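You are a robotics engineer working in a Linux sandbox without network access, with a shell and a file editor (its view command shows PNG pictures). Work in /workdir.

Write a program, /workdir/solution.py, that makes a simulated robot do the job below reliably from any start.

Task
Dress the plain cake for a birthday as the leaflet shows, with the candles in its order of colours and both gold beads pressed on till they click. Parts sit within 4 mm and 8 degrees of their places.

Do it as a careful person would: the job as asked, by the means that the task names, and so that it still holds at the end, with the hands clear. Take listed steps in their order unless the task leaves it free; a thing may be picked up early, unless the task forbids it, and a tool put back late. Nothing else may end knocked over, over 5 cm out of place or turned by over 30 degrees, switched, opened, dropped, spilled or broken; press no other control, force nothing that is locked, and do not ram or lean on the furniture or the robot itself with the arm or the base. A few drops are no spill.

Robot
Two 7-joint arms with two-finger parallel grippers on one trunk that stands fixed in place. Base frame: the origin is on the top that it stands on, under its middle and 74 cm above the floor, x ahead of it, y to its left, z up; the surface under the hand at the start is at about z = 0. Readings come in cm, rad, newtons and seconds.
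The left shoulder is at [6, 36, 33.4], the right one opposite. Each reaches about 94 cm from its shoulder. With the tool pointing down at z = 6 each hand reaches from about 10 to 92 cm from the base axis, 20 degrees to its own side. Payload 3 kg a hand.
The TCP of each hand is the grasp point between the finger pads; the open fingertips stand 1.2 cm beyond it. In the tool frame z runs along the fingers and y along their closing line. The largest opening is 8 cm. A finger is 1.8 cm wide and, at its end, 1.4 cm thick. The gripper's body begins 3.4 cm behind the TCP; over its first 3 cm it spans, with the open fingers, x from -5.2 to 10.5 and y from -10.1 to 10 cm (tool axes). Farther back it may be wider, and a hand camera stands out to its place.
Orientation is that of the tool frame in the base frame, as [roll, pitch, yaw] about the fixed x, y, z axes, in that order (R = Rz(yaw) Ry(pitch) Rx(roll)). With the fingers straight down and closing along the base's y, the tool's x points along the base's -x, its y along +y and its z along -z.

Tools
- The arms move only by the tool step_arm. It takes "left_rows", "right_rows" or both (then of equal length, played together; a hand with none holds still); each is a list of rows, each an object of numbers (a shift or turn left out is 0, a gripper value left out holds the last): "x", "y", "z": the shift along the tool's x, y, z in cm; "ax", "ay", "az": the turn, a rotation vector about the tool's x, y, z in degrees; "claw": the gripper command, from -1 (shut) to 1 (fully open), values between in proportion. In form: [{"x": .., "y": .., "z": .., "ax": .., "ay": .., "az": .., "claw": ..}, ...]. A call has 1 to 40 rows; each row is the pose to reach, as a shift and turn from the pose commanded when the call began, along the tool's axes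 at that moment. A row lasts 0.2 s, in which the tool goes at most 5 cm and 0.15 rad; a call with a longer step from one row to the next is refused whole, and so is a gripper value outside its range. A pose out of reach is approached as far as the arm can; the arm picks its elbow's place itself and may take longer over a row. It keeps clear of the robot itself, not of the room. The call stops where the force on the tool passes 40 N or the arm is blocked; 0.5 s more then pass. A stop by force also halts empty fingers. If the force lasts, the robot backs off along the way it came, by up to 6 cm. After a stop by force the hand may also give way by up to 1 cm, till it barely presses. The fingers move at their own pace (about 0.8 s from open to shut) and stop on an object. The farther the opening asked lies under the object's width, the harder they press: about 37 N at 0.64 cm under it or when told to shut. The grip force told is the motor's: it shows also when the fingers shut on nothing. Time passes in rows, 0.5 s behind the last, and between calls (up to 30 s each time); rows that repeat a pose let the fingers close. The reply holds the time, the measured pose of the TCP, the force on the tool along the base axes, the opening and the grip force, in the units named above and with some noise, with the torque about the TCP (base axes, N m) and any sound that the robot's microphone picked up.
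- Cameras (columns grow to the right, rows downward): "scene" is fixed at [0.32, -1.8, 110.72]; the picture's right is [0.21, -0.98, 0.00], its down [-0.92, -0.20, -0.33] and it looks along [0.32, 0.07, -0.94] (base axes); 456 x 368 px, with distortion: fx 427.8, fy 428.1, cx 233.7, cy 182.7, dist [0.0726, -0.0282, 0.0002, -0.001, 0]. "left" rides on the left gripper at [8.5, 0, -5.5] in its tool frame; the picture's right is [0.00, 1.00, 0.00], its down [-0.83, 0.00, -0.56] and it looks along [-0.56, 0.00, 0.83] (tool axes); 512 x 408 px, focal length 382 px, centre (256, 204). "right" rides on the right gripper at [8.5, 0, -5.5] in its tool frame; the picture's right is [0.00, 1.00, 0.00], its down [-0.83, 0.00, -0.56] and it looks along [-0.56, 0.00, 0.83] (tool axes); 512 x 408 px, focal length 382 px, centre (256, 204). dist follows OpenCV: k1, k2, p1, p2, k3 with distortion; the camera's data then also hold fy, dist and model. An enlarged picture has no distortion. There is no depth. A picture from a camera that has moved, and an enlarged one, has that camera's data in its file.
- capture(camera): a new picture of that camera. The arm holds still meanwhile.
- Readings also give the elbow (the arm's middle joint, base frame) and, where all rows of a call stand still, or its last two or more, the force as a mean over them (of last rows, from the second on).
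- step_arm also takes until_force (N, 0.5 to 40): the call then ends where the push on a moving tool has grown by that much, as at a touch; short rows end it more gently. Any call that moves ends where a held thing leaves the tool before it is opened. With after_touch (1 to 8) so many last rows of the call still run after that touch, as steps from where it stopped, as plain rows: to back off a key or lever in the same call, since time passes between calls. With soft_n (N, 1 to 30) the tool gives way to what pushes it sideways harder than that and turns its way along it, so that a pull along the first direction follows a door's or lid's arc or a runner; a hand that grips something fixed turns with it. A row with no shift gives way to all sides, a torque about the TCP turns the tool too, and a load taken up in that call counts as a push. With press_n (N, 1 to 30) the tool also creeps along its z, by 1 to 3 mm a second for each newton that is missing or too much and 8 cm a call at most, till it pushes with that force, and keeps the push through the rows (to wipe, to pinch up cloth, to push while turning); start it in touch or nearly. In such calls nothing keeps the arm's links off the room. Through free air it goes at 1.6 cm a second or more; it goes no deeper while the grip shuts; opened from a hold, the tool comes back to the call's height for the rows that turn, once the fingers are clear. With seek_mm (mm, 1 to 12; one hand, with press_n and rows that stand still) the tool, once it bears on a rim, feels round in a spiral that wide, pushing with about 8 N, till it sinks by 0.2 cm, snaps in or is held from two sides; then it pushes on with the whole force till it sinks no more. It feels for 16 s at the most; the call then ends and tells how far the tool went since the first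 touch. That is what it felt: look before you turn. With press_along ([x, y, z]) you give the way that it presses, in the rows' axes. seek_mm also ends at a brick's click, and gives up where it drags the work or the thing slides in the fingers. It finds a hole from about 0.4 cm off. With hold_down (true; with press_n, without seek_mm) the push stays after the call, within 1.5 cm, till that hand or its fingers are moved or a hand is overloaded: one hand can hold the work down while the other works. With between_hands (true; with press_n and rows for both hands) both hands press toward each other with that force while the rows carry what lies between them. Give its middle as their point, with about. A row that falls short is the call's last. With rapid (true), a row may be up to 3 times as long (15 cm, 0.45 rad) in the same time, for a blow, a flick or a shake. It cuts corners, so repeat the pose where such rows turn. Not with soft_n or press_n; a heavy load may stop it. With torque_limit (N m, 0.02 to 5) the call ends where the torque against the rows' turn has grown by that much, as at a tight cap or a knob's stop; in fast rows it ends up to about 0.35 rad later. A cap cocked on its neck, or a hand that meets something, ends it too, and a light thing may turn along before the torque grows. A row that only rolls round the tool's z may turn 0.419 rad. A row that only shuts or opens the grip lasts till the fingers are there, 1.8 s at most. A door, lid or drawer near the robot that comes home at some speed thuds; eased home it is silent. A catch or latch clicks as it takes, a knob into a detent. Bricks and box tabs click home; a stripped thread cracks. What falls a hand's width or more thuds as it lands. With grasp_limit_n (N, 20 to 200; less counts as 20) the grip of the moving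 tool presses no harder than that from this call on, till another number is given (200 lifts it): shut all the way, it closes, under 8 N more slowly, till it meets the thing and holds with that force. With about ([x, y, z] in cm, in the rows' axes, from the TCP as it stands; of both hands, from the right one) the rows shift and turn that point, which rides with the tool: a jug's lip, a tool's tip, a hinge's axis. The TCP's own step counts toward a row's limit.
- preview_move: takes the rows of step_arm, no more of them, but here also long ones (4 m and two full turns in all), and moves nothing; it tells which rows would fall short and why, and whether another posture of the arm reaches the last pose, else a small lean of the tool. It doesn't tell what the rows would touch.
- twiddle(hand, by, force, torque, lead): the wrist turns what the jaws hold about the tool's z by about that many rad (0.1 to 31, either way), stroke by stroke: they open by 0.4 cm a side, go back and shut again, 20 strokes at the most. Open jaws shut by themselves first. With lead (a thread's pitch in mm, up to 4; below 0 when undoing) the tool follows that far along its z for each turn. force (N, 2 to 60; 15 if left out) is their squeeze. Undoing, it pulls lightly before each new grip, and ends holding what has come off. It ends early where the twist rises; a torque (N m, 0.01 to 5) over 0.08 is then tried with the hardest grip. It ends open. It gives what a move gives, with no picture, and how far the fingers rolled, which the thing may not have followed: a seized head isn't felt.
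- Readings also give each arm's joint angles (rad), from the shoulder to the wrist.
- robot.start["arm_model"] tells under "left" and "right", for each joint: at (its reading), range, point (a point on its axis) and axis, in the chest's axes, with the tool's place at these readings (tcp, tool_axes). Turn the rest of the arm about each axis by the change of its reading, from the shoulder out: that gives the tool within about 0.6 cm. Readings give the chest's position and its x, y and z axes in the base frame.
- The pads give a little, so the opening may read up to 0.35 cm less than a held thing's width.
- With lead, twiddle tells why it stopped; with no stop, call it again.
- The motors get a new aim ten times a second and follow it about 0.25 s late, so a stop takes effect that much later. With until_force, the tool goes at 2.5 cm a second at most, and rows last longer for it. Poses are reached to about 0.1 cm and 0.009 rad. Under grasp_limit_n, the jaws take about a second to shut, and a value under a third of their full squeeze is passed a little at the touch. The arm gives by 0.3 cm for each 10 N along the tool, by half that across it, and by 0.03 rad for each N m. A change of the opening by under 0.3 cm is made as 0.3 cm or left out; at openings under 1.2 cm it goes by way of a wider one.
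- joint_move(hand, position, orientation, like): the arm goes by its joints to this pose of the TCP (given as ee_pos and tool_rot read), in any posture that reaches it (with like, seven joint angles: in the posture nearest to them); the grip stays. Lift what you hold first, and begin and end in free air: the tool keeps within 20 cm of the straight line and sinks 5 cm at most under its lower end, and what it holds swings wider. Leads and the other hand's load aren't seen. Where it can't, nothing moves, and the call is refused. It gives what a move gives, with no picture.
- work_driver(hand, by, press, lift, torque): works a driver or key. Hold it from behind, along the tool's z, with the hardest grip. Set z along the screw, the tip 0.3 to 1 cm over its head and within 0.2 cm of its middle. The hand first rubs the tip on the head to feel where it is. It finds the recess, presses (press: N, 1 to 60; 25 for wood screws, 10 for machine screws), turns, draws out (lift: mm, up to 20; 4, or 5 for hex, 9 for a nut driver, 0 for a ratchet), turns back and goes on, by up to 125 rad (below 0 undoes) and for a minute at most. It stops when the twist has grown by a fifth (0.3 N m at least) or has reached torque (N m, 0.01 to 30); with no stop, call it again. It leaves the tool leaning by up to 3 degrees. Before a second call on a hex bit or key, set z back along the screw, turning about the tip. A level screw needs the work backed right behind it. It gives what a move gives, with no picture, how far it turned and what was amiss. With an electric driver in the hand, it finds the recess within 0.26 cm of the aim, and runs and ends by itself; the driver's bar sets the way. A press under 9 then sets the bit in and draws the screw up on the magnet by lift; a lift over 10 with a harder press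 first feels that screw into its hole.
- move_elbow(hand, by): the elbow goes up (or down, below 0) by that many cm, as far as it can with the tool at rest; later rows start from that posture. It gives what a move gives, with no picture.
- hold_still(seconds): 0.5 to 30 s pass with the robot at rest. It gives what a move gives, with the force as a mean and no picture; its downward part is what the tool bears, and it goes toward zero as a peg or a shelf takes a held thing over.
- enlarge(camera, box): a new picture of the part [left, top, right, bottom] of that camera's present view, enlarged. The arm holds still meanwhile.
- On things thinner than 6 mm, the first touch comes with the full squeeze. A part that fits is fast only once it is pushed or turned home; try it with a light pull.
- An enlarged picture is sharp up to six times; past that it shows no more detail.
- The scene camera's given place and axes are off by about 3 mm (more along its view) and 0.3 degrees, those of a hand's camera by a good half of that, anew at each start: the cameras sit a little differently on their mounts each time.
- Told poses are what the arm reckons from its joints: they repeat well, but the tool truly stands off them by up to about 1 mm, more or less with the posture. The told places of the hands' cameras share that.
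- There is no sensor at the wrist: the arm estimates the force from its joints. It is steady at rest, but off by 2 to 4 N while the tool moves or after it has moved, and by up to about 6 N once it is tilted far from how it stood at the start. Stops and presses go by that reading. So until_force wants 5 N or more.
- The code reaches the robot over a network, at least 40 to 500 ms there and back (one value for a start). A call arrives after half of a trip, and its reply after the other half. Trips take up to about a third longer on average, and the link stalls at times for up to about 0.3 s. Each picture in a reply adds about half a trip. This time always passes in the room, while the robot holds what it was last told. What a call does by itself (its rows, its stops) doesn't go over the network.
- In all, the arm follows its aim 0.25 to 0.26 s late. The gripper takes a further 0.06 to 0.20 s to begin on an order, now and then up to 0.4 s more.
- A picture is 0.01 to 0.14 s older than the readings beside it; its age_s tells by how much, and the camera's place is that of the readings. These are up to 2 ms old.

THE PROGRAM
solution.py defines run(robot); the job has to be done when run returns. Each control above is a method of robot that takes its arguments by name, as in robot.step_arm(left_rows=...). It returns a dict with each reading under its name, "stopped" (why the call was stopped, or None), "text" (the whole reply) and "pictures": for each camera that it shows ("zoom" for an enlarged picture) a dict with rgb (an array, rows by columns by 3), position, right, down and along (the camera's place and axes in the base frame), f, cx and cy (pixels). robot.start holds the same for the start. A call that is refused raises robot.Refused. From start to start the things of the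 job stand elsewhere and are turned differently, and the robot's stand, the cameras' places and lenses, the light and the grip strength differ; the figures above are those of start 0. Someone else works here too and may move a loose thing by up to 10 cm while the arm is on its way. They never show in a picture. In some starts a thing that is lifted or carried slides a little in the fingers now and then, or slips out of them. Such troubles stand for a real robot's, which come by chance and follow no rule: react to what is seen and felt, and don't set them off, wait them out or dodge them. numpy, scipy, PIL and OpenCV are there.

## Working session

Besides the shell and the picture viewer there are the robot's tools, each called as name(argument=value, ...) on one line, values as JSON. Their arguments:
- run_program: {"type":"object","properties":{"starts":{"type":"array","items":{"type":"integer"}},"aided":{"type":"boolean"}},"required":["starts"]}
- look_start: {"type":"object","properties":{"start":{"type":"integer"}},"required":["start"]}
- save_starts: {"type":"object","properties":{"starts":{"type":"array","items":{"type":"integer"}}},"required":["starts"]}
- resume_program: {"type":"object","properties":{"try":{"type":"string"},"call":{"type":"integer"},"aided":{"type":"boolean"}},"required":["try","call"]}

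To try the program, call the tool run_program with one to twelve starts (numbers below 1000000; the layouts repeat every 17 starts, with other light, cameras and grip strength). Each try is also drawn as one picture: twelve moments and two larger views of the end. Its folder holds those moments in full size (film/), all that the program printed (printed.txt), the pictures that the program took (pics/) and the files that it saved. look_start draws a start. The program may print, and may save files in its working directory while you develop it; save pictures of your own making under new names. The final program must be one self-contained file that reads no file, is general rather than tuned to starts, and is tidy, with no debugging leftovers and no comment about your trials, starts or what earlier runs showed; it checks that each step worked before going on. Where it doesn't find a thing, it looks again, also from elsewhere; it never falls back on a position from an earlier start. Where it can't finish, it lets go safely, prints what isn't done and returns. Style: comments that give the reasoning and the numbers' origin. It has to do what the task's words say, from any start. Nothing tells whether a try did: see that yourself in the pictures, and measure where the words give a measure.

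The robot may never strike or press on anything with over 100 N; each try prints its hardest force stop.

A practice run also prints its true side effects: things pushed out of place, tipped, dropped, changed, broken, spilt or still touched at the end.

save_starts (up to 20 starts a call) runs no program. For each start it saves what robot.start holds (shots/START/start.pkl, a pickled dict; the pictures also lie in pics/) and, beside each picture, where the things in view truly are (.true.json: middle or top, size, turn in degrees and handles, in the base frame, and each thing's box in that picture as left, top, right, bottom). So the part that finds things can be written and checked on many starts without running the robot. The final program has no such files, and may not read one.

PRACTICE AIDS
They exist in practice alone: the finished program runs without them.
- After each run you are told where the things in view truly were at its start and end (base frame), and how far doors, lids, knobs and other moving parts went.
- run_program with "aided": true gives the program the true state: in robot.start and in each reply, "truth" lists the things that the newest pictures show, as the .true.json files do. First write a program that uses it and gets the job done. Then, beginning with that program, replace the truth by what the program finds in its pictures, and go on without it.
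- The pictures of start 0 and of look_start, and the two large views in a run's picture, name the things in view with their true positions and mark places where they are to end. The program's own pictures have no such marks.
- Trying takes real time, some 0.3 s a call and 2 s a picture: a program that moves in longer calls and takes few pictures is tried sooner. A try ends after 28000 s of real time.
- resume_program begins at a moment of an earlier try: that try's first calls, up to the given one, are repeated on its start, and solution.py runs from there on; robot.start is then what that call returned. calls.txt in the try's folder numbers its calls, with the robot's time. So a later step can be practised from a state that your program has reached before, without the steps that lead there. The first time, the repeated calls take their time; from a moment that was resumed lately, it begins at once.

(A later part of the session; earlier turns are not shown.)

```bash
cd /workdir && cat src/p6_scene.py; cat v/tips4.py
```

```text
# ---------------------------------------------------------------- the scene

# The robot's two pedestals and shoulders, and the mast between them.
FIXTURES = World(
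    [Prism(pose((6, y, 0)), *box) for y in (36, -36) for box in (
        ((-16, -9.8, 0), (1, 9.8, 3)), ((-16, -7.4, 0), (7.4, 7.4, 10), 7.4), ((-6, -6, 0), (6, 6, 26), 6))]
    + [Prism(np.eye(4), *box) for box in (((-5.5, -5.5, 0), (5.5, 5.5, 9), 5.5), ((-11, -3, 7), (8.4, 3, 11.5)),
                                          ((-3, -3, 0), (3, 3, 115), 3))],
    [(6, y, z, r) for y in (36, -36) for z, r in ((26, 8), (33.4, 10))])


def tints(rgb):
    logs = np.log(np.asarray(rgb, np.float32) + 6)
    return logs[..., :2] - logs[..., 1:]


def tint_at(view, points):
    """The median colour at those of the points that the view shows."""
    pixels = view.project(points)
    column, row = np.round(pixels[view.shows(pixels)]).astype(int).T
    return np.median(tints(view.rgb[row, column]), 0) if len(row) else np.array(TINTS['wood'])


def nearest_colour(tint, colours):
    return min(colours, key=lambda colour: norm(tint - TINTS[colour]))


def has_colour(view, kind, T, colour):
    """Whether a part at this pose shows that colour. A banner is too thin to show its own, but it is unique."""
    inside = apply(T, 0.7 * kind.skin + 0.3 * kind.shape.centre)
    return kind is BANNER or nearest_colour(tint_at(view, inside), (*kind.colours, 'white', 'wood', 'teal')) == colour


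def colour_mask(view, colour):
    """Pixels whose colour lies within 30 degrees of the named one's hue and is not washed out."""
    tint = tints(cv2.GaussianBlur(view.rgb, (0, 0), 0.8))
    along = tint @ unit(TINTS[colour])
    return (along > 0.14) & (along > np.cos(30 * DEG) * norm(tint, axis=2))


def patches(view, colour, height, gap):
    """The rectangles round large patches of a colour at a height, bridging gaps of so many cm: (pose, half sizes)."""
    mask = cv2.morphologyEx(colour_mask(view, colour).astype(np.uint8), cv2.MORPH_OPEN, np.ones((2, 2), np.uint8))
    count, labels = cv2.connectedComponents(cv2.dilate(mask, None, iterations=int(gap * view.f / view.eye[2] / 2)))
    found = []
    for label in range(1, count):
        points = view.on_level(np.argwhere((labels == label) & (mask > 0))[:, ::-1], height)
        middle, size, angle = cv2.minAreaRect(points[:, :2].astype(np.float32))
        if max(size) > 12 and len(points) > 300:
            found.append((pose((*middle, 0), turn_z(angle * DEG)), np.array(size) / 2))
    return sorted(found, key=lambda patch: -patch[1].prod())


def rosette_ring(view):
    """Where a ring of pink as wide as the cake's rim shows best."""
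    cell = 0.25
    x, y = np.meshgrid(*(np.arange(-40, 40, cell) + view.eye[i] for i in (0, 1)))
    pixels = view.project(np.stack([x, y, np.full_like(x, 8.0)], -1)).astype(np.float32)
    tint = tints(view.rgb)
    pink = cv2.remap(np.clip(tint[..., 0] - tint[..., 1], 0, 0.3), pixels, None, cv2.INTER_LINEAR)
    off_ring = np.abs(np.hypot(*np.mgrid[-44:45, -44:45]) * cell - RIM_RADIUS)
    ring, beside = off_ring < 0.4, (off_ring > 0.9) & (off_ring < 1.5)
    score = cv2.filter2D(pink, -1, ring / ring.sum() - beside / beside.sum())
    best = np.unravel_index(np.argmax(score), score.shape)
    return np.array([x[best], y[best], 0])


def standing_out(view, colour, scale):
    """How much more each place has of a colour than its surroundings; scale is in pixels per cm."""
    near, around = cv2.GaussianBlur(view.rgb, (0, 0), 0.2 * scale), cv2.medianBlur(view.rgb, 2 * int(3 * scale) + 1)
    if colour == 'white':
        # On wood and on the boards alike, white shows in whichever channel the ground lacks most.
        gain = np.log((near.min(2) + 6.0) / (around.min(2) + 6.0))
        return np.minimum(gain, 3 * (norm(tints(around), axis=2) - norm(tints(near), axis=2)) + 0.1)
    near, around, hue = tints(near), tints(around), unit(TINTS[colour])
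    return np.minimum((near - around) @ hue, 2 * near @ hue - norm(near, axis=2))


def uprightness(view, banner):
    """How much better the banner's words match their pattern the right way up than upside down, from -1 to 1."""
    def strokes(ink):
        return unit(ink - cv2.blur(ink[None], (9, 1))[0])

    side = np.sign(apply(inverse(banner.T), view.eye)[1])
    x, z = np.meshgrid(np.linspace(-4.8, 4.8, len(BANNER_INK)), np.linspace(0.9, 2.1, 13))
    seen = []
    for shift in np.linspace(-0.2, 0.2, 9):
        points = apply(banner.T, np.stack([shift - side * x, 0 * x + side * 0.15, z], -1))
        pixels = view.project(points).astype(np.float32)
        green = cv2.remap(view.rgb[..., 1].astype(float), pixels, None, cv2.INTER_LINEAR)
        seen.append(strokes(green.mean(0)))
    return (seen @ strokes(BANNER_INK)).max() - (seen @ strokes(BANNER_INK[::-1])).max()


# How far a thing that is nudged over a surface may shift and turn.
NUDGED = (0.3, 0.3, 0.03), np.array([1.5, 1.5, 4]) * DEG


class Thing:
    """Something whose pose is followed from picture to picture. sway tells about which axes it can turn."""

    def __init__(self, estimate, sway=np.ones(3)):
        self.estimate, self.sway, self.eye = estimate, sway, np.zeros(3)

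    def follow(self, view, screens, stray=None):
        """Updates the pose from a new view and tells whether the thing is there.

        The arm's own error changes with its posture, by up to a millimetre, so a view from elsewhere loosens what is
        known. stray holds the (shift, tilt) sigmas of a second guess, for a thing that has been nudged.
        """
        drift = 0.01 + 0.06 * min(norm(view.eye - self.eye) / 20, 1)
        guesses = [self.estimate.loosened(drift, drift * 3 * DEG * self.sway).favoured(0.5)]
        guesses += [self.estimate.loosened(stray[0], stray[1] * self.sway).favoured(0)] if stray else []
        fit = best_fits(guesses, view, 2, screens)[0]
        if fit.support < 0.4:
            return False
        self.estimate, self.eye = fit, view.eye
        return True


class Part(Thing):
    def __init__(self, kind, colour, estimate, racked=False):
        super().__init__(estimate)
        self.kind, self.colour, self.racked = kind, colour, racked
        self.place, self.failures, self.clicked = None, 0, False
        self.origin, self.crowded = estimate.T, True     # where it was picked up, and whether that was a tight spot

    def balls(self):
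        return moved_balls(self.estimate.T, self.kind.balls)


class Scene:
    """What is known of the things on the table. A part that is being carried is not among them."""

    def __init__(self, camera):
        self.cake = self.leaflet = self.tray = None
        self.camera, self.boards, self.parts, self.barred = camera, {}, [], []

    def world(self, without=None):
        # The leaflet's stand nearly touches the wall, 13 cm behind the sheet's middle.
        wall = self.leaflet.centre[0] + 12 if self.leaflet else 64
        prisms = [Prism(np.eye(4), (wall, -150, 0), (wall + 30, 150, 150))]
        balls = [(*self.camera, 7)] + [part.balls() for part in self.parts if part is not without]
        if self.tray is not None:
            prisms += [Prism(self.tray, (*-TRAY_HALF + inset, 0), (*TRAY_HALF - inset, top), 1.2)
                       for inset, top in ((0, TRAY_TOP), (1, TOWEL_TOP))]
        if self.leaflet:
            prisms.append(Prism(self.leaflet.T, (-21.5, -1, -16), (21.5, 30.7, 0.3)))
        else:
            prisms.append(Prism(np.eye(4), (30, -70, 0), (76, 70, 27)))
        if self.cake:
            foot = pose(self.cake.estimate.centre * (1, 1, 0))
            prisms += [Prism(foot, (-r, -r, 0), (r, r, top), r) for r, top in ((9.4, CAKE_TOP), (11.8, 0.5))]
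            balls.append(moved_balls(foot, ROSETTES))
        for board, T in self.boards.items():
            prisms += [Prism(T, *box) for box in [board.PLATE] + board.racks]
            balls.append(moved_balls(T, board.pegs))
        return FIXTURES + World(prisms, np.vstack(balls), self.barred)

    def screens(self, without=None):
        out = [(part.kind.shape, part.estimate.T) for part in self.parts if part is not without]
        out += [(board.shape, T) for board, T in self.boards.items()]
        out += [(TRAY, self.tray)] if self.tray is not None else []
        return out + ([(CAKE_BULK, self.cake.estimate.T)] if self.cake else [])

    def is_taken(self, centre, without=None):
        return any(norm(part.estimate.centre - centre) < 1 for part in self.parts if part is not without)

    def surface(self, place):
        """The point of the topmost surface at this x and y."""
        probe = place * (1, 1, 0) + np.outer(np.arange(0.05, 30, 0.1), EZ)
        return probe[np.argmax(self.world().room_to_prisms(probe, 1) > 0)] - 0.05 * EZ

    def settled(self, estimate, kind):
        """A loose part's estimate, told that its lowest point lies on what is under it. That fixes its distance."""
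        tilt = angle_between(estimate.T[:3, 2], EZ)
        rest = min(np.array(kind.rests) * DEG, key=lambda rest: abs(rest - tilt))
        # A bead shows its tilt only to some 5 degrees, but it has few ways to rest.
        if kind is BEAD and abs(rest - tilt) < 12 * DEG:
            R = turn_z(kind.heading(estimate.T)) @ turn_y(rest)
            estimate = Estimate.about(kind.shape, pose(estimate.centre - R @ kind.shape.centre, R), (0.04, 0.04, 0.15),
                                      np.array([0.3, 0.3, 2]) * DEG)
        skin = apply(estimate.T, kind.skin)
        floor = np.zeros(len(skin))
        for prism in self.world().prisms:
            # Only tops that are level and surely under the point count: their edges are known to 3 mm.
            over = skin * (1, 1, 0) + EZ * prism.high[2] + 0.3 * np.array([EX, -EX, EY, -EY])[:, None]
            under = (prism.distance(over.reshape(-1, 3)) < 0.01).reshape(4, -1).all(0)
            floor = np.where(under & (prism.high[2] < skin[:, 2] + 0.5), np.maximum(floor, prism.high[2]), floor)
        lowest = np.argmin(skin[:, 2] - floor)
        if abs(skin[lowest, 2] - floor[lowest]) > 0.45:
            return estimate
        return estimate.with_point_at(skin[lowest], floor[lowest], 0.04)

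    def grounded(self, part):
        """A part's pose, raised if the pictures put it a little into what it lies on."""
        T, world = part.estimate.T, self.world(without=part)
        lifts = np.arange(0, 0.5, 0.02)
        clear = world.room_to_prisms(apply(T, part.kind.skin) + lifts[:, None, None] * EZ, 1).min(1) > 0
        return T if part.racked else shifted(T, EZ * max(lifts[np.argmax(clear)] - 0.02, 0))

    def fit_cake(self, view, middle):
        """Lays the pattern of holes over the cake at every turn. What is on the cake has moved with it."""
        seated = [part for part in self.parts if part.place]
        shape = cake_top([Lathe(solid.profile, solid.at + apply(inverse(self.cake.estimate.T), part.estimate.T[:3, 3]))
                          for part in seated for solid in part.kind.shape.solids[:2]])
        guesses = [Estimate.about(shape, pose(middle, turn_z(yaw)), (0.25, 0.25, 0.1), (0.002, 0.002, 3 * DEG))
                   for yaw in np.arange(0, 360, 4) * DEG]
        fit = best_fits(guesses, view, 6)[0]
        if fit.support > 0.34:
            for part in seated:
                part.estimate = part.estimate.moved(fit.T @ inverse(self.cake.estimate.T)).loosened(0.1)
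            self.cake = Thing(Estimate(cake_top(), fit.T, fit.spread), sway=EZ)
        return fit.support > 0.34

    def fit_board(self, view, T):
        """Finds which board a patch is and how it is turned. Returns that board, or None."""
        fits = []
        for board, quarter in itertools.product(BOARDS, range(4)):
            guess = Estimate.about(board.shape, T @ pose(rotation=turn_z(quarter * np.pi / 2)), (0.4, 0.4, 0.05),
                                   (0.001, 0.001, 2 * DEG))
            fits.append((best_fits([guess], view, 1)[0], board))
        fit, board = max(fits, key=lambda entry: entry[0].evidence)
        if fit.support < 0.45:
            return None
        self.boards[board] = fit.T
        return board

    def take_stock(self, view, board):
        """Notes what stands in a board's rack."""
        fit = Estimate.about(board.shape, self.boards[board], (0.15, 0.15, 0.05), (0.001, 0.001, DEG)).fitted([view])
        self.boards[board] = fit.T
        self.parts = [part for part in self.parts if not (part.racked and part.kind is board.kind)]
        for slot in apply(fit.T, board.slots):
            guess = Estimate.about(board.kind.shape, pose(slot), (0.1, 0.1, 0.05), (DEG, DEG, 0), pivot=slot + EZ)
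            found = best_fits([guess], view, 1, self.screens())[0]
            tint = tint_at(view, apply(found.T, np.outer(np.linspace(4, 6, 9), EZ)))
            if found.support > 0.4 and nearest_colour(tint, TINTS) != 'teal':
                self.parts.append(Part(board.kind, nearest_colour(tint, board.kind.colours), found, racked=True))

    def fit_tray(self, view, T):
        guesses = [Estimate.about(TRAY, T @ pose(rotation=turn_z(yaw)), (0.3, 0.3, 0.05), (0.001, 0.001, 2 * DEG))
                   for yaw in (0, np.pi / 2)]
        self.tray = best_fits(guesses, view, 2)[0].T

    def spots(self, view, colour, cake_weight):
        """Places that stand out in a colour and are not accounted for, the likeliest first."""
        scale = view.f / view.eye[2]
        score = standing_out(view, colour, scale).astype(np.float32)
        rows, columns = np.mgrid[:score.shape[0]:4, :score.shape[1]:4]
        ground = view.on_level(np.stack([columns, rows], -1).reshape(-1, 2), 2)
        covered = view.screens[0][0].hides(view.screens[0][1], ground, view.eye)
        covered = cv2.dilate(covered.reshape(rows.shape).astype(np.uint8), None, iterations=3).ravel() > 0
        tall = World([prism for prism in self.world().prisms
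                      if prism in FIXTURES.prisms or prism.high[2] > 3.5 and prism.half[2] != CAKE_TOP / 2])
        for share in np.linspace(0, 0.5, 12):
            covered |= tall.room_to_prisms(ground + share * (view.eye - ground), 1) < 0.5
        weight = np.where(covered, 0, 1.0)
        if self.cake:
            # The cake and its foil are full of gleams and pink, so they come last.
            for height in (0, 4, 8):
                level = view.eye + (ground - view.eye) * (view.eye[2] - height) / (view.eye[2] - 2)
                on_cake = norm((level - self.cake.estimate.centre)[:, :2], axis=1) < (9.6 if height else 12)
                weight[on_cake] = np.minimum(weight[on_cake], cake_weight)
        score *= cv2.resize(weight.reshape(rows.shape), score.shape[::-1], interpolation=cv2.INTER_NEAREST)
        while True:
            for ball in np.vstack([part.balls() for part in self.parts] + [np.zeros((0, 4))]):
                middle = np.round(view.project(ball[:3])).astype(int).tolist()
                cv2.circle(score, middle, int((ball[3] + 0.35) * view.pixels_per_cm(ball[:3])) + 1, 0, -1)
            peak = np.unravel_index(np.argmax(score), score.shape)
            if score[peak] < 0.07:
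                return
            labels = cv2.connectedComponents(cv2.dilate((score > 0.4 * score[peak]).astype(np.uint8), None))[1]
            patch = labels == labels[peak]
            middle = np.array(cv2.minAreaRect(np.argwhere(patch)[:, ::-1].astype(np.float32))[0])
            score[cv2.dilate(patch.astype(np.uint8), None, iterations=2) > 0] = 0
            for height in (CAKE_TOP, 3.2, 0.8, 0):
                place = self.surface(view.on_level(middle, height + 1.3))
                if place[2] > height - 0.1:
                    yield place
                    break

    def identify(self, view, kind, place, part=None):
        """The poses in which a loose part near this place may lie, each unlike the others, the likeliest first."""
        def guess(T, tilt, shift):
            sway = np.array([1, 1, 0]) * (10 if tilt in kind.leans or kind is HOLDER else 3) + EZ * 8
            # An upright bead shows no hole, so it has fewer edges to speak for it.
            favour = 0.7 if kind is BEAD and tilt == 0 else 0
            return Estimate.about(kind.shape, T, (shift, shift, 0.35), sway * DEG).favoured(favour)

        guesses, screens = [], self.screens(part)
        for tilt, showy in itertools.product(kind.rests + kind.leans, kind.showy):
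            count = np.clip(9 * kind.shape.reach * (np.sin(tilt * DEG) if kind.round else 1), 1, 60)
            for azimuth in np.linspace(0, 2 * np.pi, int(round(max(count, 18 * np.sin(tilt * DEG)))), endpoint=False):
                T = kind.resting(place, azimuth, tilt * DEG)
                guesses.append(guess(shifted(T, -T[:3, :3] @ showy * (1, 1, 0)), tilt, 0.5))
        fits = best_fits(guesses, view, 14, screens)
        # With place and heading now known closely, each rest gets another chance, as does the pose known before.
        # A long part's sides agree wherever it is laid along its length, so it is tried all along.
        place, heading = self.surface(fits[0].centre), kind.heading(fits[0].T)
        slides = np.arange(-4, 4.1, 0.8) if kind.shape.reach > 3 else [0]
        guesses = [guess(kind.resting(place + slide * direction(heading, np.pi / 2), heading + turned, tilt * DEG),
                         tilt, 0.2) for tilt in kind.rests for turned in (0, np.pi) for slide in slides]
        guesses += [part.estimate.loosened(0.2, 3 * DEG).favoured(0)] if part else []
        rivals = []
        for fit in sorted(fits + best_fits(guesses, view, 6, screens), key=lambda fit: -fit.evidence):
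            if all(angle_between(fit.T[:3, 2], rival.T[:3, 2]) > 15 * DEG for rival in rivals):
                rivals.append(fit)
        return rivals[:5]


exec(open('v/tips3.py').read().split('rows=[]')[0])
X=[];seen=set()
for c in C:
    if not c['run'].startswith('038'): continue
    view=View(cv2.imread(c['file'])[:,:,::-1].copy(),c['camera'],c['f'],c['middle']); bead=c['place'][:2]=='be'
    key=(c['run'],c['place'],tuple(np.round(c['prior'][:2]/3)))
    first=not any(k[0]==key[0] and k[1]==key[1] and norm(k[2]-c['prior'])<1 for k in [(a,b,np.array(p)) for a,b,p in seen])
    seen.add((c['run'],c['place'],tuple(c['prior'])))
    if not first and not bead: continue
    T=pose((*c['prior'][:2],5.2)); top=apply(T,EZ*15); sl=angle_between(view.eye-top,EZ)
    if sl>80*DEG: continue
    f=best_fits([Estimate.about(END if bead else BARE,T,(0.2,0.2,0.001),0.)],crop(view,top,1.6),1)[0]
    ahead=unit((top-view.eye)*(1,1,0)); d=f.T[:3,3]-T[:3,3]
    scr=[(Shape((0,0,12),1,1,[SL]),T)] if bead else []
    p=Part(POLE,'gold',Estimate.about(POLE.shape,T,(0.08,0.08,0.03),np.array([.5,.5,.3])*DEG,pivot=T[:3,3]+EZ*2.3)); p.follow(view,scr,NUDGED); w=apply(p.estimate.T,EZ*15)-top
    X.append((bead,np.tan(sl),d@ahead,np.cross(ahead,d)[2],w@ahead,w[2]))
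X=np.array(X)
for b in (0,1):
    x=X[X[:,0]==b]
    for lo,hi in ((0,.6),(.6,1.1),(1.1,1.8),(1.8,9)):
        y=x[(x[:,1]>lo)&(x[:,1]<=hi)]
        if len(y): print(b,len(y),'tan %.2f'%y[:,1].mean(),'tip ahead %.2f+-%.2f  side sd %.2f | whole ahead %.2f+-%.2f dz %.2f'%(y[:,2].mean(),y[:,2].std(),y[:,3].std(),y[:,4].mean(),y[:,4].std(),y[:,5].mean()))
```

```bash
cd /workdir && cat src/p7_plan.py
```

```text
# ---------------------------------------------------------------- planning

# The joint angles at which an idle arm waits: the hand 41 cm high on its own side, clear of the boards and of the
# other arm. The first joint turns the shoulder's bulge away from the table's middle, where the other hand may pass.
PARKED = np.array([0.8, -0.6, -1.0, 2.1, -0.45, 2.0, 0.2])
CHANCE = np.random.default_rng(0)
AIR = 2.5       # the room that a hand needs where a move by the joints begins or ends


def cheapest(costs, count=None):
    """The indices of the finite costs, the lowest first."""
    return zip(*np.unravel_index(np.argsort(costs, None)[:np.isfinite(costs).sum()][:count], costs.shape))


def best_posture(side, tool, world, room):
    """The cheapest posture for a tool pose in which the arm keeps that much room, or None."""
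    q, cost = postures(side, tool, 150)
    q = q[np.argsort(cost)[:np.isfinite(cost).sum()]][::2]
    q = q[world.allows(side, q)]
    if len(q):
        rooms = world.ball_room(forward(side, q)[1], room + 2)
        for wanted in (room + 2, room + 1, room):
            if rooms.max() >= wanted - 0.01:
                return q[np.argmax(rooms >= wanted - 0.01)]
    return None


def followed(side, tools, joints):
    """The posture in which an arm ends that goes through these nearby tool poses, or None if it has to jump."""
    for tool in tools[np.linspace(0, len(tools) - 1, 4).astype(int)[1:]]:
        before, joints = joints, posture_near(side, tool, joints)
        if joints is None or np.abs(joints - before).max() > 0.3:
            return None
    return joints


def body_at(side, joints, opening):
    tool, balls = forward(side, joints)
    return hand_world(tool, opening) + World(balls=balls)


PARKED_BODY = {side: body_at(side, PARKED, 8) for side in SHOULDER}


class Router:
    """Finds joint angles to pass through on the way to a goal, by growing a tree of free moves from each end."""

    def __init__(self, arm, goal, world):
        self.arm, self.world, self.ends = arm, world, np.array([arm.joints, goal])
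        self.bar_radii = np.minimum(0.7 * world.off_barred(arm.side, self.ends).min(0), 0.6)
        self.end_places, self.end_rooms = self.rooms(self.ends)

    def rooms(self, joints):
        tools, balls = forward(self.arm.side, joints)
        balls = np.concatenate([balls, moved_balls(tools, self.arm.load_balls())], 1)
        room = np.minimum(self.world.hand_room(tools, self.arm.opening, 4).min(0), self.world.ball_room(balls, 4))
        barred = (self.world.off_barred(self.arm.side, joints) < self.bar_radii).any(1)
        return tools[:, :3, 3], np.where(barred, -1, room)

    def reached(self, a, b, wanted):
        """The posture farthest along from a to b that one joint move gets to with the wanted room, or None."""
        steps = along_line(a, b, 0.05)
        places, room = self.rooms(steps)
        # Near both ends of the whole way it is enough to keep most of the room that is there.
        least = (np.minimum(0.6 * self.end_rooms, self.end_rooms - 0.1)
                 + 0.15 * norm(places[:, None] - self.end_places, axis=2)).min(1)
        count = np.argmin(np.append(room >= np.minimum(least, wanted), False))
        while count > 5 or count == len(steps):
            # joint_move takes no way that strays 20 cm from the straight line or sinks 5 cm under its lower end.
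            way = places[:count]
            if (norm(way - np.linspace(way[0], way[-1], count), axis=1).max() < 17
                    and way[:, 2].min() > way[[0, -1], 2].min() - 4):
                return steps[count - 1]
            count = count * 2 // 3
        return None

    def aims(self, count):
        """Postures to grow toward: the other end, both ends raised, the parked one, then any near the straight way."""
        side = self.arm.side
        yield self.ends[1]
        for height in (12, 24):
            for end in self.ends[::-1]:
                raised = posture_near(side, shifted(forward(side, end)[0], EZ * height), end)
                yield PARKED if raised is None or np.abs(raised - end).max() > 1 else raised
        yield from [PARKED] * 2
        share = np.clip(CHANCE.uniform(-0.3, 1.3, (4 * count, 1)), 0, 1)
        q = self.ends[0] + share * np.diff(self.ends, axis=0) + CHANCE.normal(0, 0.5, (4 * count, 7))
        q = np.clip(q, LOWEST + 0.15, HIGHEST - 0.15)
        yield from q[self.rooms(q)[1] > 3.9][:count]

    def stops(self):
        for wanted, count in ((3.5, 40), (2, 150)):
            trees = [[[end]] for end in self.ends]      # each entry is a way from that end

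            def grown(tree, toward):
                way = min(tree, key=lambda way: norm(way[-1] - toward))
                joints = self.reached(way[-1], toward, wanted)
                if joints is not None:
                    tree.append(way + [joints])
                return joints

            for i, toward in enumerate(self.aims(count)):
                new = grown(trees[i % 2], toward)
                if new is not None and np.array_equal(grown(trees[1 - i % 2], new), new):
                    return self.shortened(trees[0][-1] + trees[1][-1][-2::-1], wanted)
        raise Trouble(f'the {self.arm.side} arm has no free way')

    def shortened(self, way, wanted):
        if len(way) == 1:
            return []
        i = next((i for i in range(len(way) - 1, 1, -1)
                  if np.array_equal(self.reached(way[0], way[i], wanted), way[i])), 1)
        return [way[i]] + self.shortened(way[i:], wanted)


def viewpoint(arms, world, target, distance, slants, facing=None):
    """The arm and its joint angles for a clear look at a target from about that far and slant (degrees off upright).

    facing is the azimuth, seen from the target, that the camera should best be at.
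    """
    yaw, slant, far = (a.ravel() for a in np.meshgrid(np.arange(0, 360, 15) * DEG, np.array(slants) * DEG,
                                                      distance + np.array([0, 6, 14])))
    tools = pose(rotation=tool_rotation(yaw, slant - CAMERA_LEAN))
    tools = shifted(tools, target - apply(tools @ MOUNT, EZ * far[:, None, None])[:, 0])
    common = 0.1 * (far - distance) + 2 * np.abs(slant - slants[0] * DEG)
    common += np.where(world.hand_room(tools, 8, 4).min(0) > 3, 0, np.inf)
    if facing is not None:
        common += 1 + np.cos(yaw - facing)
    costs = np.array([common + posture_costs(arm.side, tools) + 0.2 * angle_between(tools[:, :3, 1], arm.tool[:3, 1])
                      + 0.02 * norm(target - SHOULDER[arm.side]) for arm in arms])
    for a, i in cheapest(costs):
        both = world + PARKED_BODY[OTHER[arms[a].side]]
        # An overview is worth having even if something stands in its middle.
        clear = distance > 40 or both.in_sight(apply(tools[i], MOUNT[:3, 3]), target, 4)
        if clear and both.hand_room(tools[i][None], 8, 4).min() > 3:
            joints = best_posture(arms[a].side, tools[i], both, 2)
            if joints is not None:
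                return arms[a], joints
    raise Trouble('no place to look from')


def aim(tool, kind, T, held):
    """The tool pose nearest to this one in which a part, held so, is at pose T but for its spin."""
    M = T[:3, :3].T @ tool[:3, :3] @ held[:3, :3]
    spin = np.arctan2(M[1, 0] - M[0, 1], M[0, 0] + M[1, 1])
    return T @ pose(rotation=turn_z(spin if kind.round else np.pi * round(spin / np.pi))) @ inverse(held)


class Stance(NamedTuple):
    """Where a hand takes or leaves a part. It comes from a posture in free air, and straight down the last bit."""
    tool: np.ndarray
    rise: float             # the height of that last bit
    away: np.ndarray        # the shift from its top to free air
    joints: np.ndarray


class Stances:
    """The tool poses for a part: a row for each grip (or each pose of the part) and a column for each spin.

    Costs are worked out for all at once from the hand's room and the arm's posture. The whole arm and the way up
    are checked only for a pose that is about to be chosen.
    """

    def __init__(self, world, kind, T, grips, rise, shunned=(), rows=True):
        self.world, self.kind, self.rise = world, kind, rise
        spins = kind.spins[:1] if np.all(grips.rough) else kind.spins
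        self.tools = (T[..., None, :, :] @ spins @ inverse(grips.held)[..., None, :, :]).reshape(-1, len(spins), 4, 4)
        self.held = np.broadcast_to(grips.held, (len(self.tools), 4, 4))
        self.openings, self.widths = (np.broadcast_to(a, len(self.tools)) for a in (grips.opening, grips.width))
        room = np.zeros((2, *self.tools.shape[:2]))
        free = np.broadcast_to(np.reshape(rows, (-1, 1)), room.shape[1:])
        room[:, free] = world.hand_room(self.tools[free], self.openings[np.nonzero(free)[0]], 2)
        free = room.min(0) > SNUG
        self.costs = {side: np.full(free.shape, np.inf) for side in SHOULDER}
        for side, costs in self.costs.items() if free.any() else ():
            costs[free] = (0.12 / room[0, free] + 0.4 / room[1, free] + posture_costs(side, self.tools[free])
                           + 0.02 * norm(self.tools[free][:, :3, 3] - SHOULDER[side], axis=1))
        # What has gone wrong before is tried again only for want of anything else.
        for side, tool in shunned:
            near = norm(self.tools[..., :3, 3] - tool[:3, 3], axis=-1) < 1.5
            for costs in self.costs.values():
                costs += near & (np.abs(self.tools[..., :3, 1] @ tool[:3, 1]) > 0.92)
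            self.costs[side] += near & (norm(self.tools[..., :3, :3] - tool[:3, :3], axis=-2) < 0.4).all(-1)

    def best(self, side, row=None):
        """The cheapest stance that stands the full check, in one row or in all; or None."""
        costs = self.costs[side] if row is None else self.costs[side][row:row + 1]
        for _ in range(40):
            i, spin = np.unravel_index(np.argmin(costs), costs.shape)
            if np.isinf(costs[i, spin]):
                break
            stance = self.checked(side, i + (row or 0), spin)
            if stance:
                return stance
            # Poses turned much the same way are likely to fail as well, so others are tried before them.
            tools = self.tools if row is None else self.tools[row:row + 1]
            costs += 0.3 * (norm(tools[..., :3, :3] - tools[i, spin, :3, :3], axis=(-2, -1)) < 0.3)
            costs[i, spin] = np.inf
        costs[:] = np.inf
        return None

    def checked(self, side, row, spin):
        tool, opening = self.tools[row, spin], self.openings[row]
        world = self.world + PARKED_BODY[OTHER[side]]
        shutting = np.linspace(opening, self.widths[row], 5)
        if self.world.hand_room(np.array([tool] * len(shutting)), shutting, 1).min() < 0.03:
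            return None
        low = best_posture(side, tool, world, 0.5)
        if low is None:
            return None
        skin = apply(tool @ self.held[row], self.kind.skin)
        heights = np.concatenate([np.arange(0, 5, 0.5), np.arange(5, 20)])
        out = outward(tool)
        # Close to a shoulder there is no room overhead and the arm cannot fold any further, so it rises outward.
        # By the wall or the leaflet it has to rise inward, and between a shoulder and the mast, forward.
        for more, aside in ((0, 0 * out), (0, out), (1, out), (1, 2.5 * out), (0, -0.6 * out), (3, 0.6 * EX),
                            (4, 0.3 * out)):
            rise = self.rise + more
            beyond = np.maximum(heights - rise, 0)
            away = np.outer(beyond, EZ + aside)
            tools = pose(away + np.outer(heights - beyond, EZ)) @ tool
            balls = moved_balls(tools @ self.held[row], self.kind.balls)
            room, load_room = world.hand_room(tools, opening, 3).min(0), world.ball_room(balls, 3)
            own_room = room_to_hand(apply(inverse(tools), skin), opening).min(1)
            top = np.argmax((np.min([room, load_room, own_room], 0) > AIR) & (heights >= max(5, rise)))
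            if not top or min(room[:top].min(), own_room[:top].min()) < 0.1:
                continue
            if aside.any() and load_room[:top][beyond[:top] > 0].min(initial=1) < 0.3:
                continue
            joints = followed(side, tools[:top + 1], low)
            if joints is not None and world.allows(side, joints) and world.ball_room(forward(side, joints)[1], 3) > 1:
                return Stance(tool, rise, away[top], joints)
        return None


def sight_costs(kind, held, spare=1):
    """How ill the hand's camera would see a part, held so, meet its place; inf if that is out of the picture.

    A grip is chosen with something to spare, since the part will not sit in it quite as planned.
    """
    costs = np.zeros(len(held))
    feet = np.array([(0, 0, 0)] if kind.round else [(-6, 0, 0), (6, 0, 0)])
    for below in (0.3, 4):
        seen = apply(inverse(MOUNT) @ held, feet - EZ * below)
        costs[(np.abs(seen[..., :2]) > (1.02 - 0.05 * spare) * HALF_VIEW * seen[..., 2:]).any((1, 2))] = np.inf
    # Holes are best seen from some 40 degrees off upright; a pole's top shows from any side.
    slant = angle_between(apply(inverse(held), MOUNT[:3, 3]) - feet.mean(0), EZ)
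    if kind is not BEAD:
        costs[np.abs(slant - 45 * DEG) > (36 - 8 * spare) * DEG] = np.inf
    return costs + 0.8 * np.abs(slant - 38 * DEG) + 0.5 * angle_between(held[:, :3, 2], -EZ)


def elbow_room(world, places):
    """How far places are from all that stands higher than a board, up to the 12 cm that a hand can use."""
    points = places * (1, 1, 0) + EZ * 2
    rooms = [prism.distance(points) for prism in world.prisms if prism.high[2] > 1]
    rooms += [norm(points - ball[:3], axis=1) - ball[3] for ball in world.balls]
    return np.min(rooms, 0, initial=12)


def for_leaving(grips):
    """To let go, the fingers need to open only a little."""
    return grips._replace(opening=np.where(grips.rough, grips.opening, grips.width + 0.7))


class Meeting(NamedTuple):
    """A hand-over: both arms' postures, with the taker BACK cm short of the part, and its grip."""
    giver: np.ndarray
    taker: np.ndarray
    grip: Grip


BACK = 7


class Planner:
    """Finds how a part gets to its goal: straight from hand to place, by way of the other hand, or laid down anew."""
    # What the last two ways cost on top of a grip; a plain placing costs about 3.
    DETOURS = (7, 12)

    def __init__(self, scene, part, goal, shunned):
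        self.scene, self.part, self.kind, self.goal, self.shunned = scene, part, part.kind, goal, shunned
        self.world = scene.world(without=part)

    def at_goal(self, grips, rows=True):
        return Stances(self.world, self.kind, shifted(self.goal, EZ * self.kind.slide), for_leaving(grips),
                       self.kind.entry - self.kind.slide + 2, self.shunned, rows)

    def picking(self):
        """The arm, grip and stance to pick the part up with, such that it can go on from there."""
        grips, T = self.kind.grips, self.scene.grounded(self.part)
        picks = Stances(self.world, self.kind, self.kind.squared(T), grips, 3.5 if self.part.racked else 1.5,
                        self.shunned)
        sight = sight_costs(self.kind, grips.held)
        usable = np.isfinite(sight + np.minimum(*picks.costs.values()).min(1))
        places = self.at_goal(grips, usable)
        sides, ways = list(SHOULDER), (self.placing, self.handing_over, self.laying_down)
        onward = np.array([[places.costs[side].min(1) + sight, *np.outer(self.DETOURS, np.ones(len(sight)))]
                           for side in sides])
        while True:
            picking = np.array([picks.costs[side].min(1) + grips.cost for side in sides])
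            totals = picking[:, None] + onward
            s, way, g = np.unravel_index(np.argmin(totals), totals.shape)
            if np.isinf(totals[s, way, g]):
                return None
            stance = picks.best(sides[s], g)
            if stance and picks.costs[sides[s]][g].min() + grips.cost[g] <= picking[s, g]:
                if ways[way](sides[s], grips.at(g)):
                    return sides[s], grips.at(g), stance
                onward[s, way, g] = np.inf

    def roomy_grips(self, T):
        """Rough grips that leave the hand room. Few do, so 150 are drawn and each is bettered by small changes."""
        def costs(traits):
            grips = self.kind.rough_grips(T, traits.reshape(-1, 7))
            tools = T @ inverse(grips.held)
            room = np.min([self.world.hand_room(tools, gap, 0.3) for gap in (grips.opening, grips.width)], (0, 1))
            return (grips.cost - 25 * room - 75 * np.minimum(room, 0.15)).reshape(traits.shape[:-1])

        def bettered(traits, count, spreads):
            trail = [traits]
            for spread in spreads:
                steps = CHANCE.normal(0, spread, (count, *traits.shape))
                steps *= CHANCE.exponential(1, steps.shape)
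                # The room may narrow to a ridge, so every third step goes on the way that the last five went.
                steps[::3] = 0.3 * steps[::3] + (traits - trail[-6:][0]) * CHANCE.random((count // 3, len(traits), 1))
                tries = np.clip(traits + np.append(steps, [0 * traits], 0), -1, 1)
                traits = tries[np.argmin(costs(tries), 0), range(len(traits))]
                trail.append(traits)
            return traits

        coarse = bettered(CHANCE.uniform(-1, 1, (150, 7)), 9, np.geomspace(0.6, 0.02, 22))
        fine = bettered(coarse[np.argsort(costs(coarse))[:40]], 27, np.geomspace(0.05, 0.01, 14))
        return self.kind.rough_grips(T, np.vstack([coarse, fine]))

    def rough_picking(self):
        """The same for a part that no proper grip can take where it is. It is only carried into the open."""
        T = self.scene.grounded(self.part)
        grips = self.roomy_grips(T)
        picks = Stances(self.world, self.kind, T, grips, 1.5, self.shunned)
        for s, g in cheapest(np.array([picks.costs[side][:, 0] + grips.cost for side in SHOULDER])):
            side, grip = list(SHOULDER)[s], grips.at(g)
            shut = grip._replace(held=self.kind.centred(grip.held))
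            # Off the middle, the part is pushed there by one finger, so its way must be level and free.
            pushed = apply(picks.tools[g, 0] @ np.linspace(grip.held, shut.held, 4), self.kind.skin)
            touching = (self.world.room(pushed + EZ * 0.15, 1) <= 0).mean(1)
            stance = touching.max() <= touching[0] + 0.01 and picks.best(side, g)
            if stance and self.laying_down(side, shut):
                return side, grip, stance
        return None

    def placing(self, side, grip, anyhow=False):
        """A stance at the goal. Unless it has to be done anyhow, only in a grip that lets the camera watch it."""
        if grip.rough or not anyhow and np.isinf(sight_costs(self.kind, grip.held[None], spare=0)[0]):
            return None
        return self.at_goal(grip).best(side)

    def takes(self):
        """The grips from above that a taker may use, and their stances at the goal."""
        grips = self.kind.grips
        grips = grips._replace(cost=grips.cost + sight_costs(self.kind, grips.held))
        grips = grips.at(np.isfinite(grips.cost) & (grips.held[:, 2, 2] < -0.85))
        return grips, self.at_goal(grips)

    def handing_over(self, side, grip):
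        if len(self.kind.stretches) < 2 or grip.rough:
            return None
        (takes, places), taker = self.takes, OTHER[side]
        costs = takes.cost + places.costs[taker].min(1)
        rows = np.argsort(costs)[:min(40, np.isfinite(costs).sum())]
        # The giver's hand is thought of as high above the table, so that only the hands are in each other's way.
        giver = pose(EZ * 100)
        tools = giver @ grip.held @ self.kind.spins[::3 if self.kind.round else 1] @ inverse(takes.held[rows])[:, None]
        hand = hand_world(giver, grip.width) + hand_world(giver, grip.opening)
        room = hand.hand_room(tools.reshape(-1, 4, 4), takes.opening[rows].repeat(tools.shape[1]), 2)
        room = room.reshape(2, *tools.shape[:2])
        totals = np.where(room.min(0) > 0.2, costs[rows, None] + 0.2 / (room[0] + 0.01) + 1 / (room[1] + 0.01), np.inf)
        for i, spin in itertools.islice((at for at in cheapest(totals) if places.best(taker, rows[at[0]])), 30):
            tool, take = tools[i, spin], takes.at(rows[i])
            # The taker comes along its own z and the giver leaves along its own.
            steps = pose(np.outer((0.7, 1.5, 3, 5, BACK), EZ))
            passing = np.concatenate([tool @ inverse(steps), steps @ tool])
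            if (hand.hand_room(passing, take.opening, 1).min() > 0.2
                    and hand.in_sight(apply(tool, MOUNT[:3, 3]), tool[:3, 3], 2)):
                joints = self.meeting(side, inverse(giver) @ tool)
                if joints:
                    return Meeting(*joints, take)
        return None

    def meeting(self, side, between):
        """Postures, in the free space over the table's middle, in which the two hands stand so to each other."""
        turns = Rotation.random(150, random_state=0).as_matrix()
        gives = np.concatenate([pose(place, turns) for place in ((36, 0, 42), (44, 0, 50))])
        takes, back = gives @ between, pose(np.linspace(0 * EZ, -EZ * BACK, 4))
        # Each hand should come from its own side, so that the arms don't cross.
        crossing = np.sign(SHOULDER[side][1]) * (gives[:, 1, 2] - takes[:, 1, 2])
        costs = posture_costs(side, gives) + posture_costs(OTHER[side], takes) + 2 * crossing
        for i, in cheapest(costs, 15):
            giver = best_posture(side, gives[i], self.world, 4)
            if giver is None or self.world.hand_room(np.array([gives[i], takes[i]]), 8, 5).min() < 4:
                continue
            taker = best_posture(OTHER[side], takes[i], self.world + body_at(side, giver, 4), 2.5)
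            if taker is None or World(balls=forward(side, giver)[1]).hand_room(takes[i][None], 4, 2).min() < 1:
                continue
            backed = {s: followed(s, tool @ back, q)
                      for s, tool, q in ((side, gives[i], giver), (OTHER[side], takes[i], taker))}
            if all(q is not None and self.world.allows(s, q) and self.world.ball_room(forward(s, q)[1], 4) > 3
                   for s, q in backed.items()):
                return giver, backed[OTHER[side]]
        return None

    def is_level(self, points):
        """For each row of points, whether all of them lie on an open surface."""
        return np.abs(self.world.room_to_prisms(points + EZ * 0.3, 1) - 0.3).max(1) < 0.1

    def open_places(self):
        """Level places on the table or a board with the most room round them, well apart."""
        # They keep off the table's ends, and off the shoulders, where the arms are cramped.
        grid = np.array([(x, y, 0) for x in range(19, 52, 3) for y in range(-45, 46, 3)], float)
        grid = grid[np.hypot(grid[:, 0] - 6, np.abs(grid[:, 1]) - 36) > 21]
        grid[:, 2] = np.where(self.world.room_to_prisms(grid + EZ * 0.4, 1) > 0, 0, 0.8)
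        round_it = np.array([direction(a, np.pi / 2) for a in np.arange(12) * np.pi / 6])
        near, all_round = (self.is_level(grid[:, None] + round_it * far) for far in (2, self.kind.shape.reach + 1))
        # A long part that finds no place level all round it may still lie along a strip.
        room = near * (1 + all_round) * elbow_room(self.world, grid)
        places = []
        while len(places) < 5 and room.max() > 7:
            places.append(grid[np.argmax(room)])
            room[norm(grid - places[-1], axis=1) < 12] = 0
        return places

    def laying_down(self, side, grip, afresh=False, anyhow=False):
        """A stance to lay the part down at an open place, in a handier rest than it had.

        Out of a tight spot, or to be gripped afresh, the same rest will do.
        """
        tilt = angle_between(self.part.origin[:3, 2], EZ) / DEG
        rank = np.argmin(np.abs(np.array(self.kind.rests) - tilt))
        # If it has to go down anyhow, it is let go as near to lying as the grip allows, so that it tips only a little.
        tilts = self.kind.rests + [65, 45, 25, 0] if anyhow else self.kind.rests[:rank + (self.part.crowded or afresh)]
        rests = [self.kind.resting(np.zeros(3), 0, tilt * DEG) for tilt in tilts]
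        # Out of a rough grip it is put down just as it lay.
        as_it_lay = self.kind.standing_on(np.zeros(3), self.part.origin[:3, :3])
        rests = [as_it_lay] if grip.rough else rests + [as_it_lay] * anyhow
        # A part that has been pushed up between the pads cannot be brought quite down.
        for rest, height in itertools.product(rests, (0.1, 0.6, 1.3)[:3 if anyhow else 1 + afresh]):
            turned = pose(EZ * height, turn_z(np.arange(12) * np.pi / 6)) @ rest
            alone = Stances(World(), self.kind, shifted(turned[::4], EX * 40), grip, 1.5)
            for place in self.open_places if np.isfinite(np.minimum(*alone.costs.values())).any() else ():
                poses = shifted(turned, place)
                under = apply(poses, self.kind.shape.box) * (1, 1, 0) + EZ * place[2]
                under = np.linspace(under, place, 5, axis=1).reshape(len(poses), -1, 3)
                free = self.is_level(under) & [elbow_room(self.world, points).min() > 2 for points in under]
                stance = Stances(self.world, self.kind, poses, for_leaving(grip), 1.5, self.shunned, free).best(side)
                if stance:
                    return stance
        return None
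```

```bash
cd /workdir && cat v/tips3.py; ls v data | head -120; cat dev/hooks.py
```

```text
import sys,re; sys.path.insert(0,'/workdir/dev')
from lib import *
C=pickle.load(open('data/tips2.pkl','rb'))
SL=Lathe([(r,z,c,0.06) for r,z,c,_ in SLEEVE_PROFILE],(0,0,10.8))
END=Shape((0,0,14.5),0.06,0.06,[Lathe(POLE_PROFILE),SL])
BARE=Shape((0,0,14.5),0.06,0.06,[Lathe(POLE_PROFILE)])
def crop(view,p,m):
    c=view.project(p); k=m*view.pixels_per_cm(p); lo=np.maximum(c-k*np.array([1.25,1]),0).astype(int); hi=(c+k*np.array([1.25,1])).astype(int)
    return View(view.rgb[lo[1]:hi[1],lo[0]:hi[0]].copy(),view.camera,view.f,view.middle-lo)
rows=[]
for c in C:
    view=View(cv2.imread(c['file'])[:,:,::-1].copy(),c['camera'],c['f'],c['middle']); bead=c['place'][:2]=='be'
    T=pose(c['prior']-EZ*7.5); scr=[(Shape((0,0,12),1,1,[SL]),T)] if bead else []
    e=Estimate.about(POLE.shape,T,(0.08,0.08,0.03),np.array([.5,.5,.3])*DEG,pivot=T[:3,3]+EZ*2.3)
    p=Part(POLE,'gold',e); p.follow(view,scr,NUDGED); top=apply(p.estimate.T,EZ*15)
    v=crop(view,top,1.6)
    g=Estimate.about(END if bead else BARE,p.estimate.T,(0.2,0.2,0.02),0.)
    f=best_fits([g],v,1)[0]; t2=apply(f.T,EZ*15); ahead=unit((top-view.eye)*(1,1,0)); d=t2-top
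    rows.append((abs(d@ahead),c,p,f,v,scr,'%s %d %s a%.2f x%.2f s%.2f/%.2f'%(c['run'][4:],c['n'],c['place'][:2],d@ahead,np.cross(ahead,d)[2],p.estimate.support,f.support)))
for bead in (True,False):
    R=[r for r in rows if (r[1]['place'][:2]=='be')==bead]; R.sort(key=lambda r:-r[0])
    print(len(R),np.percentile([r[0] for r in R],[50,80,90,100]),np.percentile([r[3].support for r in R],[0,10,50]))
    ims=[]
    for _,c,p,f,v,scr,txt in R[:12 if bead else 6]:
        k=280/v.size[1]
        ims.append(np.vstack([cv2.resize(draw(v,e,s,k=k,text=txt),(300,240)) for e,s in ((p.estimate,scr),(f,[]))]))
    if bead: out=[np.hstack(ims[:6]),np.hstack(ims[6:])]
    else: out.append(np.hstack(ims))
cv2.imwrite('/tmp/m.png',np.vstack(out))
import collections
by=collections.defaultdict(list)
for _,c,p,f,v,scr,txt in rows:
    top=apply(p.estimate.T,EZ*15); t2=apply(f.T,EZ*15); ahead=unit((top-v.eye)*(1,1,0)); d0=(t2-c['prior'])
    sl=angle_between(v.eye-t2,EZ)/DEG
    if c['run'].startswith('038'): by[c['run']].append('%s sl%.0f far%.0f a%+.2f rel%+.2f x%+.2f az%.0f'%(c['place'][:2]+c['place'][12:13],sl,norm(v.eye-t2),(t2-top)@ahead,d0@ahead,np.cross(ahead,d0)[2],np.arctan2(ahead[1],ahead[0])/DEG))
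for k,v in by.items(): print(k); print('   '+'\n   '.join(v))
data:
C029_start0.pkl
C029_start12.pkl
C029_start7.pkl
C030_start1.pkl
C030_start2.pkl
C030_start3.pkl
C030_start5.pkl
C030_start6.pkl
C030_start7.pkl
C030_start8.pkl
C032_start10.pkl
C032_start11.pkl
C032_start13.pkl
C032_start14.pkl
C032_start15.pkl
C032_start16.pkl
C032_start2.pkl
C032_start4.pkl
C032_start9.pkl
C34.pkl
C36.pkl
C37.pkl
C41.pkl
C45.pkl
E029_start0.pkl
E029_start12.pkl
E030_start1.pkl
E030_start2.pkl
E030_start3.pkl
E030_start4.pkl
E030_start5.pkl
E030_start6.pkl
E030_start7.pkl
E030_start8.pkl
L0.pkl
L1.pkl
L10.pkl
L11.pkl
L12.pkl
L13.pkl
L14.pkl
L15.pkl
L16.pkl
L2.pkl
L3.pkl
L4.pkl
L5.pkl
L6.pkl
L7.pkl
L8.pkl
L9.pkl
S0.pkl
S1.pkl
S10.pkl
S11.pkl
S12.pkl
S13.pkl
S14.pkl
S15.pkl
S16.pkl
S2.pkl
S3.pkl
S4.pkl
S5.pkl
S6.pkl
S7.pkl
S8.pkl
S9.pkl
V023_start0.pkl
V027_start0.pkl
V028_start0.pkl
V029_start0.pkl
V029_start12.pkl
V029_start7.pkl
a2.pkl
cake.pkl
cand4.pkl
finger.pkl
ink.pkl
moves.pkl
poses.pkl
scene4.pkl
selfD.pkl
state028.pkl
state4.pkl
tips.pkl
tips2.pkl

v:
a.png
a.py
a1.py
a2.py
a200.py
a207.py
a3.py
b.png
b1.py
b2.py
b207.py
b3.py
c1.py
c2.py
c207.py
c3.py
c4.py
c5.py
e.py
e1.py
e2.py
e3.py
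e4.py
e40.py
e41.py
e42.py
e43.py
e44.py
e5.py
e6.py
# ---- DEV HOOKS
import time as _time, pickle as _pickle, traceback as _tb, sys as _sys
np.set_printoptions(precision=2, suppress=True, linewidth=200)
class _D: t=0; n=0; rec=[]; f=None; depth=0; truth=[]; quiet=False
def _log(*a):
    if _D.f is None: _D.f=open('log.txt','w')
    print('%4d %5.0f %4.0f'%(_D.n,_D.t,_time.process_time()),' '*_D.depth+' '.join(str(x) for x in a),file=_D.f,flush=True)
class _Rec:
    def __init__(s,robot):
        s.robot,s.Refused,s.start=robot,robot.Refused,robot.start
        _D.rec.append(('start',{},robot.start))
    def __getattr__(s,name):
        def call(**k):
            _D.n+=1
            try: r=getattr(s.robot,name)(**k)
            except s.Refused as e:
                _D.rec.append((name,k,str(e))); _log('REFUSED',name,e); raise
            _D.t=r.get('time',_D.t)
            if r.get('truth'): _D.truth=r['truth']
            if r.get('stopped'): _log('STOPPED',name,r['stopped'])
            for l in r['text'].split('\n'):
                if 'heard' in l: _log('HEARD',l)
            _D.rec.append((name,k,{**r,'pictures':{c:{**p,'rgb':None} for c,p in r.get('pictures',{}).items()}}))
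            return r
        return call
def _est(e): return '%s t%.0f s%.2f e%.1f'%(e.centre,angle_between(e.T[:3,2],EZ)/DEG,e.support,e.evidence)
def _err(e):
    c=[t for t in _D.truth if 'centre' in t]
    if not c: return ''
    t=min(c,key=lambda t:norm(np.array(t['centre'])-e.centre)); d=e.centre-t['centre']
    return 'err %s t%s'%(d,t.get('tilt')) if norm(d)<3 else 'err ?'
def _wrap(cls,name,before=None,after=None):
    f=getattr(cls,name)
    def g(*a,**k):
        if before: _log(name,before(*a,**k)); _D.depth+=1
        try: r=f(*a,**k)
        except Trouble as e:
            if not getattr(e,'logged',0): _log('TROUBLE in',name,e); e.logged=1
            raise
        finally:
            if before: _D.depth-=1
        if after: _log(name,'->',after(r,*a,**k))
        return r
    setattr(cls,name,g)
def _tilt(T): return '%s p%.0f y%.0f'%(T[:3,3].round(1),angle_between(T[:3,2],-EZ)/DEG,np.arctan2(-T[1,0],-T[0,0])/DEG)
_wrap(Job,'fill',lambda s,p:'===== '+p.name)
_wrap(Job,'find_leaflet',lambda s:'',lambda r,s:(r,_est(s.scene.leaflet)))
_wrap(Job,'survey',lambda s:'',lambda r,s:(_est(s.scene.cake.estimate),len(s.scene.boards),[p.colour for p in s.scene.parts]))
_wrap(Job,'examine',None,lambda r,s,arm,spot,k,c:'%s %s %s'%(c,spot,[_est(p.estimate) for p in s.scene.parts[-1:] if norm((p.estimate.centre-spot)[:2])<3]))
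_wrap(Job,'study',lambda s,p:p.kind.name+' '+_est(p.estimate),lambda r,s,p:_est(p.estimate)+' '+_err(p.estimate))
_wrap(Job,'inspect',lambda s:'')
_wrap(Job,'pick',lambda s,p,pl:p.kind.name)
_wrap(Job,'go_look',None,lambda r,*a,**k:r.side+' '+_tilt(r.tool))
_wrap(Job,'see_load',None,lambda r,s,arm,*a:'%s s%.2f d%s a%.1f %s'%(r,arm.held.support,arm.held.centre-apply(arm.grip.held,arm.held.shape.centre),angle_between(arm.held.T[:3,2],arm.grip.held[:3,2])/DEG,_err(arm.held.moved(arm.tool))))
_wrap(Job,'hand_over',lambda s,g,m:g.side)
_wrap(Job,'lay_down',lambda s,a,st:a.side+' '+_tilt(st.tool))
_wrap(Job,'insert',lambda s,a,p,st:a.side+' '+_tilt(st.tool))
_wrap(Job,'press_bead',None,lambda r,s,arm,home:(r,arm.tool[2,3]-home[2,3]))
_wrap(Job,'push_home',None,lambda r,s,arm,k,home:(r,(arm.tool-home)[:3,3],arm.force))
_wrap(Job,'sits',None,lambda r,s,v,p,pl:(pl.name,r,_est(p.estimate),p.estimate.centre-apply(pl.goal(s.scene),p.kind.shape.centre),_err(p.estimate)))
_wrap(Planner,'picking',None,lambda r,s:r and '%s %s held %s a%.0f rise %s'%(r[0],_tilt(r[2].tool),r[1].held[:3,3],angle_between(r[1].held[:3,2],-EZ)/DEG,r[2].away))
_wrap(Arm,'shut_on',None,lambda r,s,p,g:'%.2f of %.2f'%(s.opening,g.width))
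_follow=Thing.follow
def _f(s,view,*a,**k):
    c=s.estimate.centre; r=_follow(s,view,*a,**k)
    _log('follow',getattr(getattr(s,'kind',0),'name','cake'),r,'d',s.estimate.centre-c,_est(s.estimate),_err(s.estimate) if hasattr(s,'kind') else ''); return r
Thing.follow=_f
_run=run
def run(robot):
    try: (globals().get('probe') or _run)(_Rec(robot))
    except Exception: _log(_tb.format_exc()); print(_tb.format_exc()[-500:])
    finally:
        _log('END')
        if not _D.quiet: _pickle.dump(_D.rec,open('rec.pkl','wb'))
```

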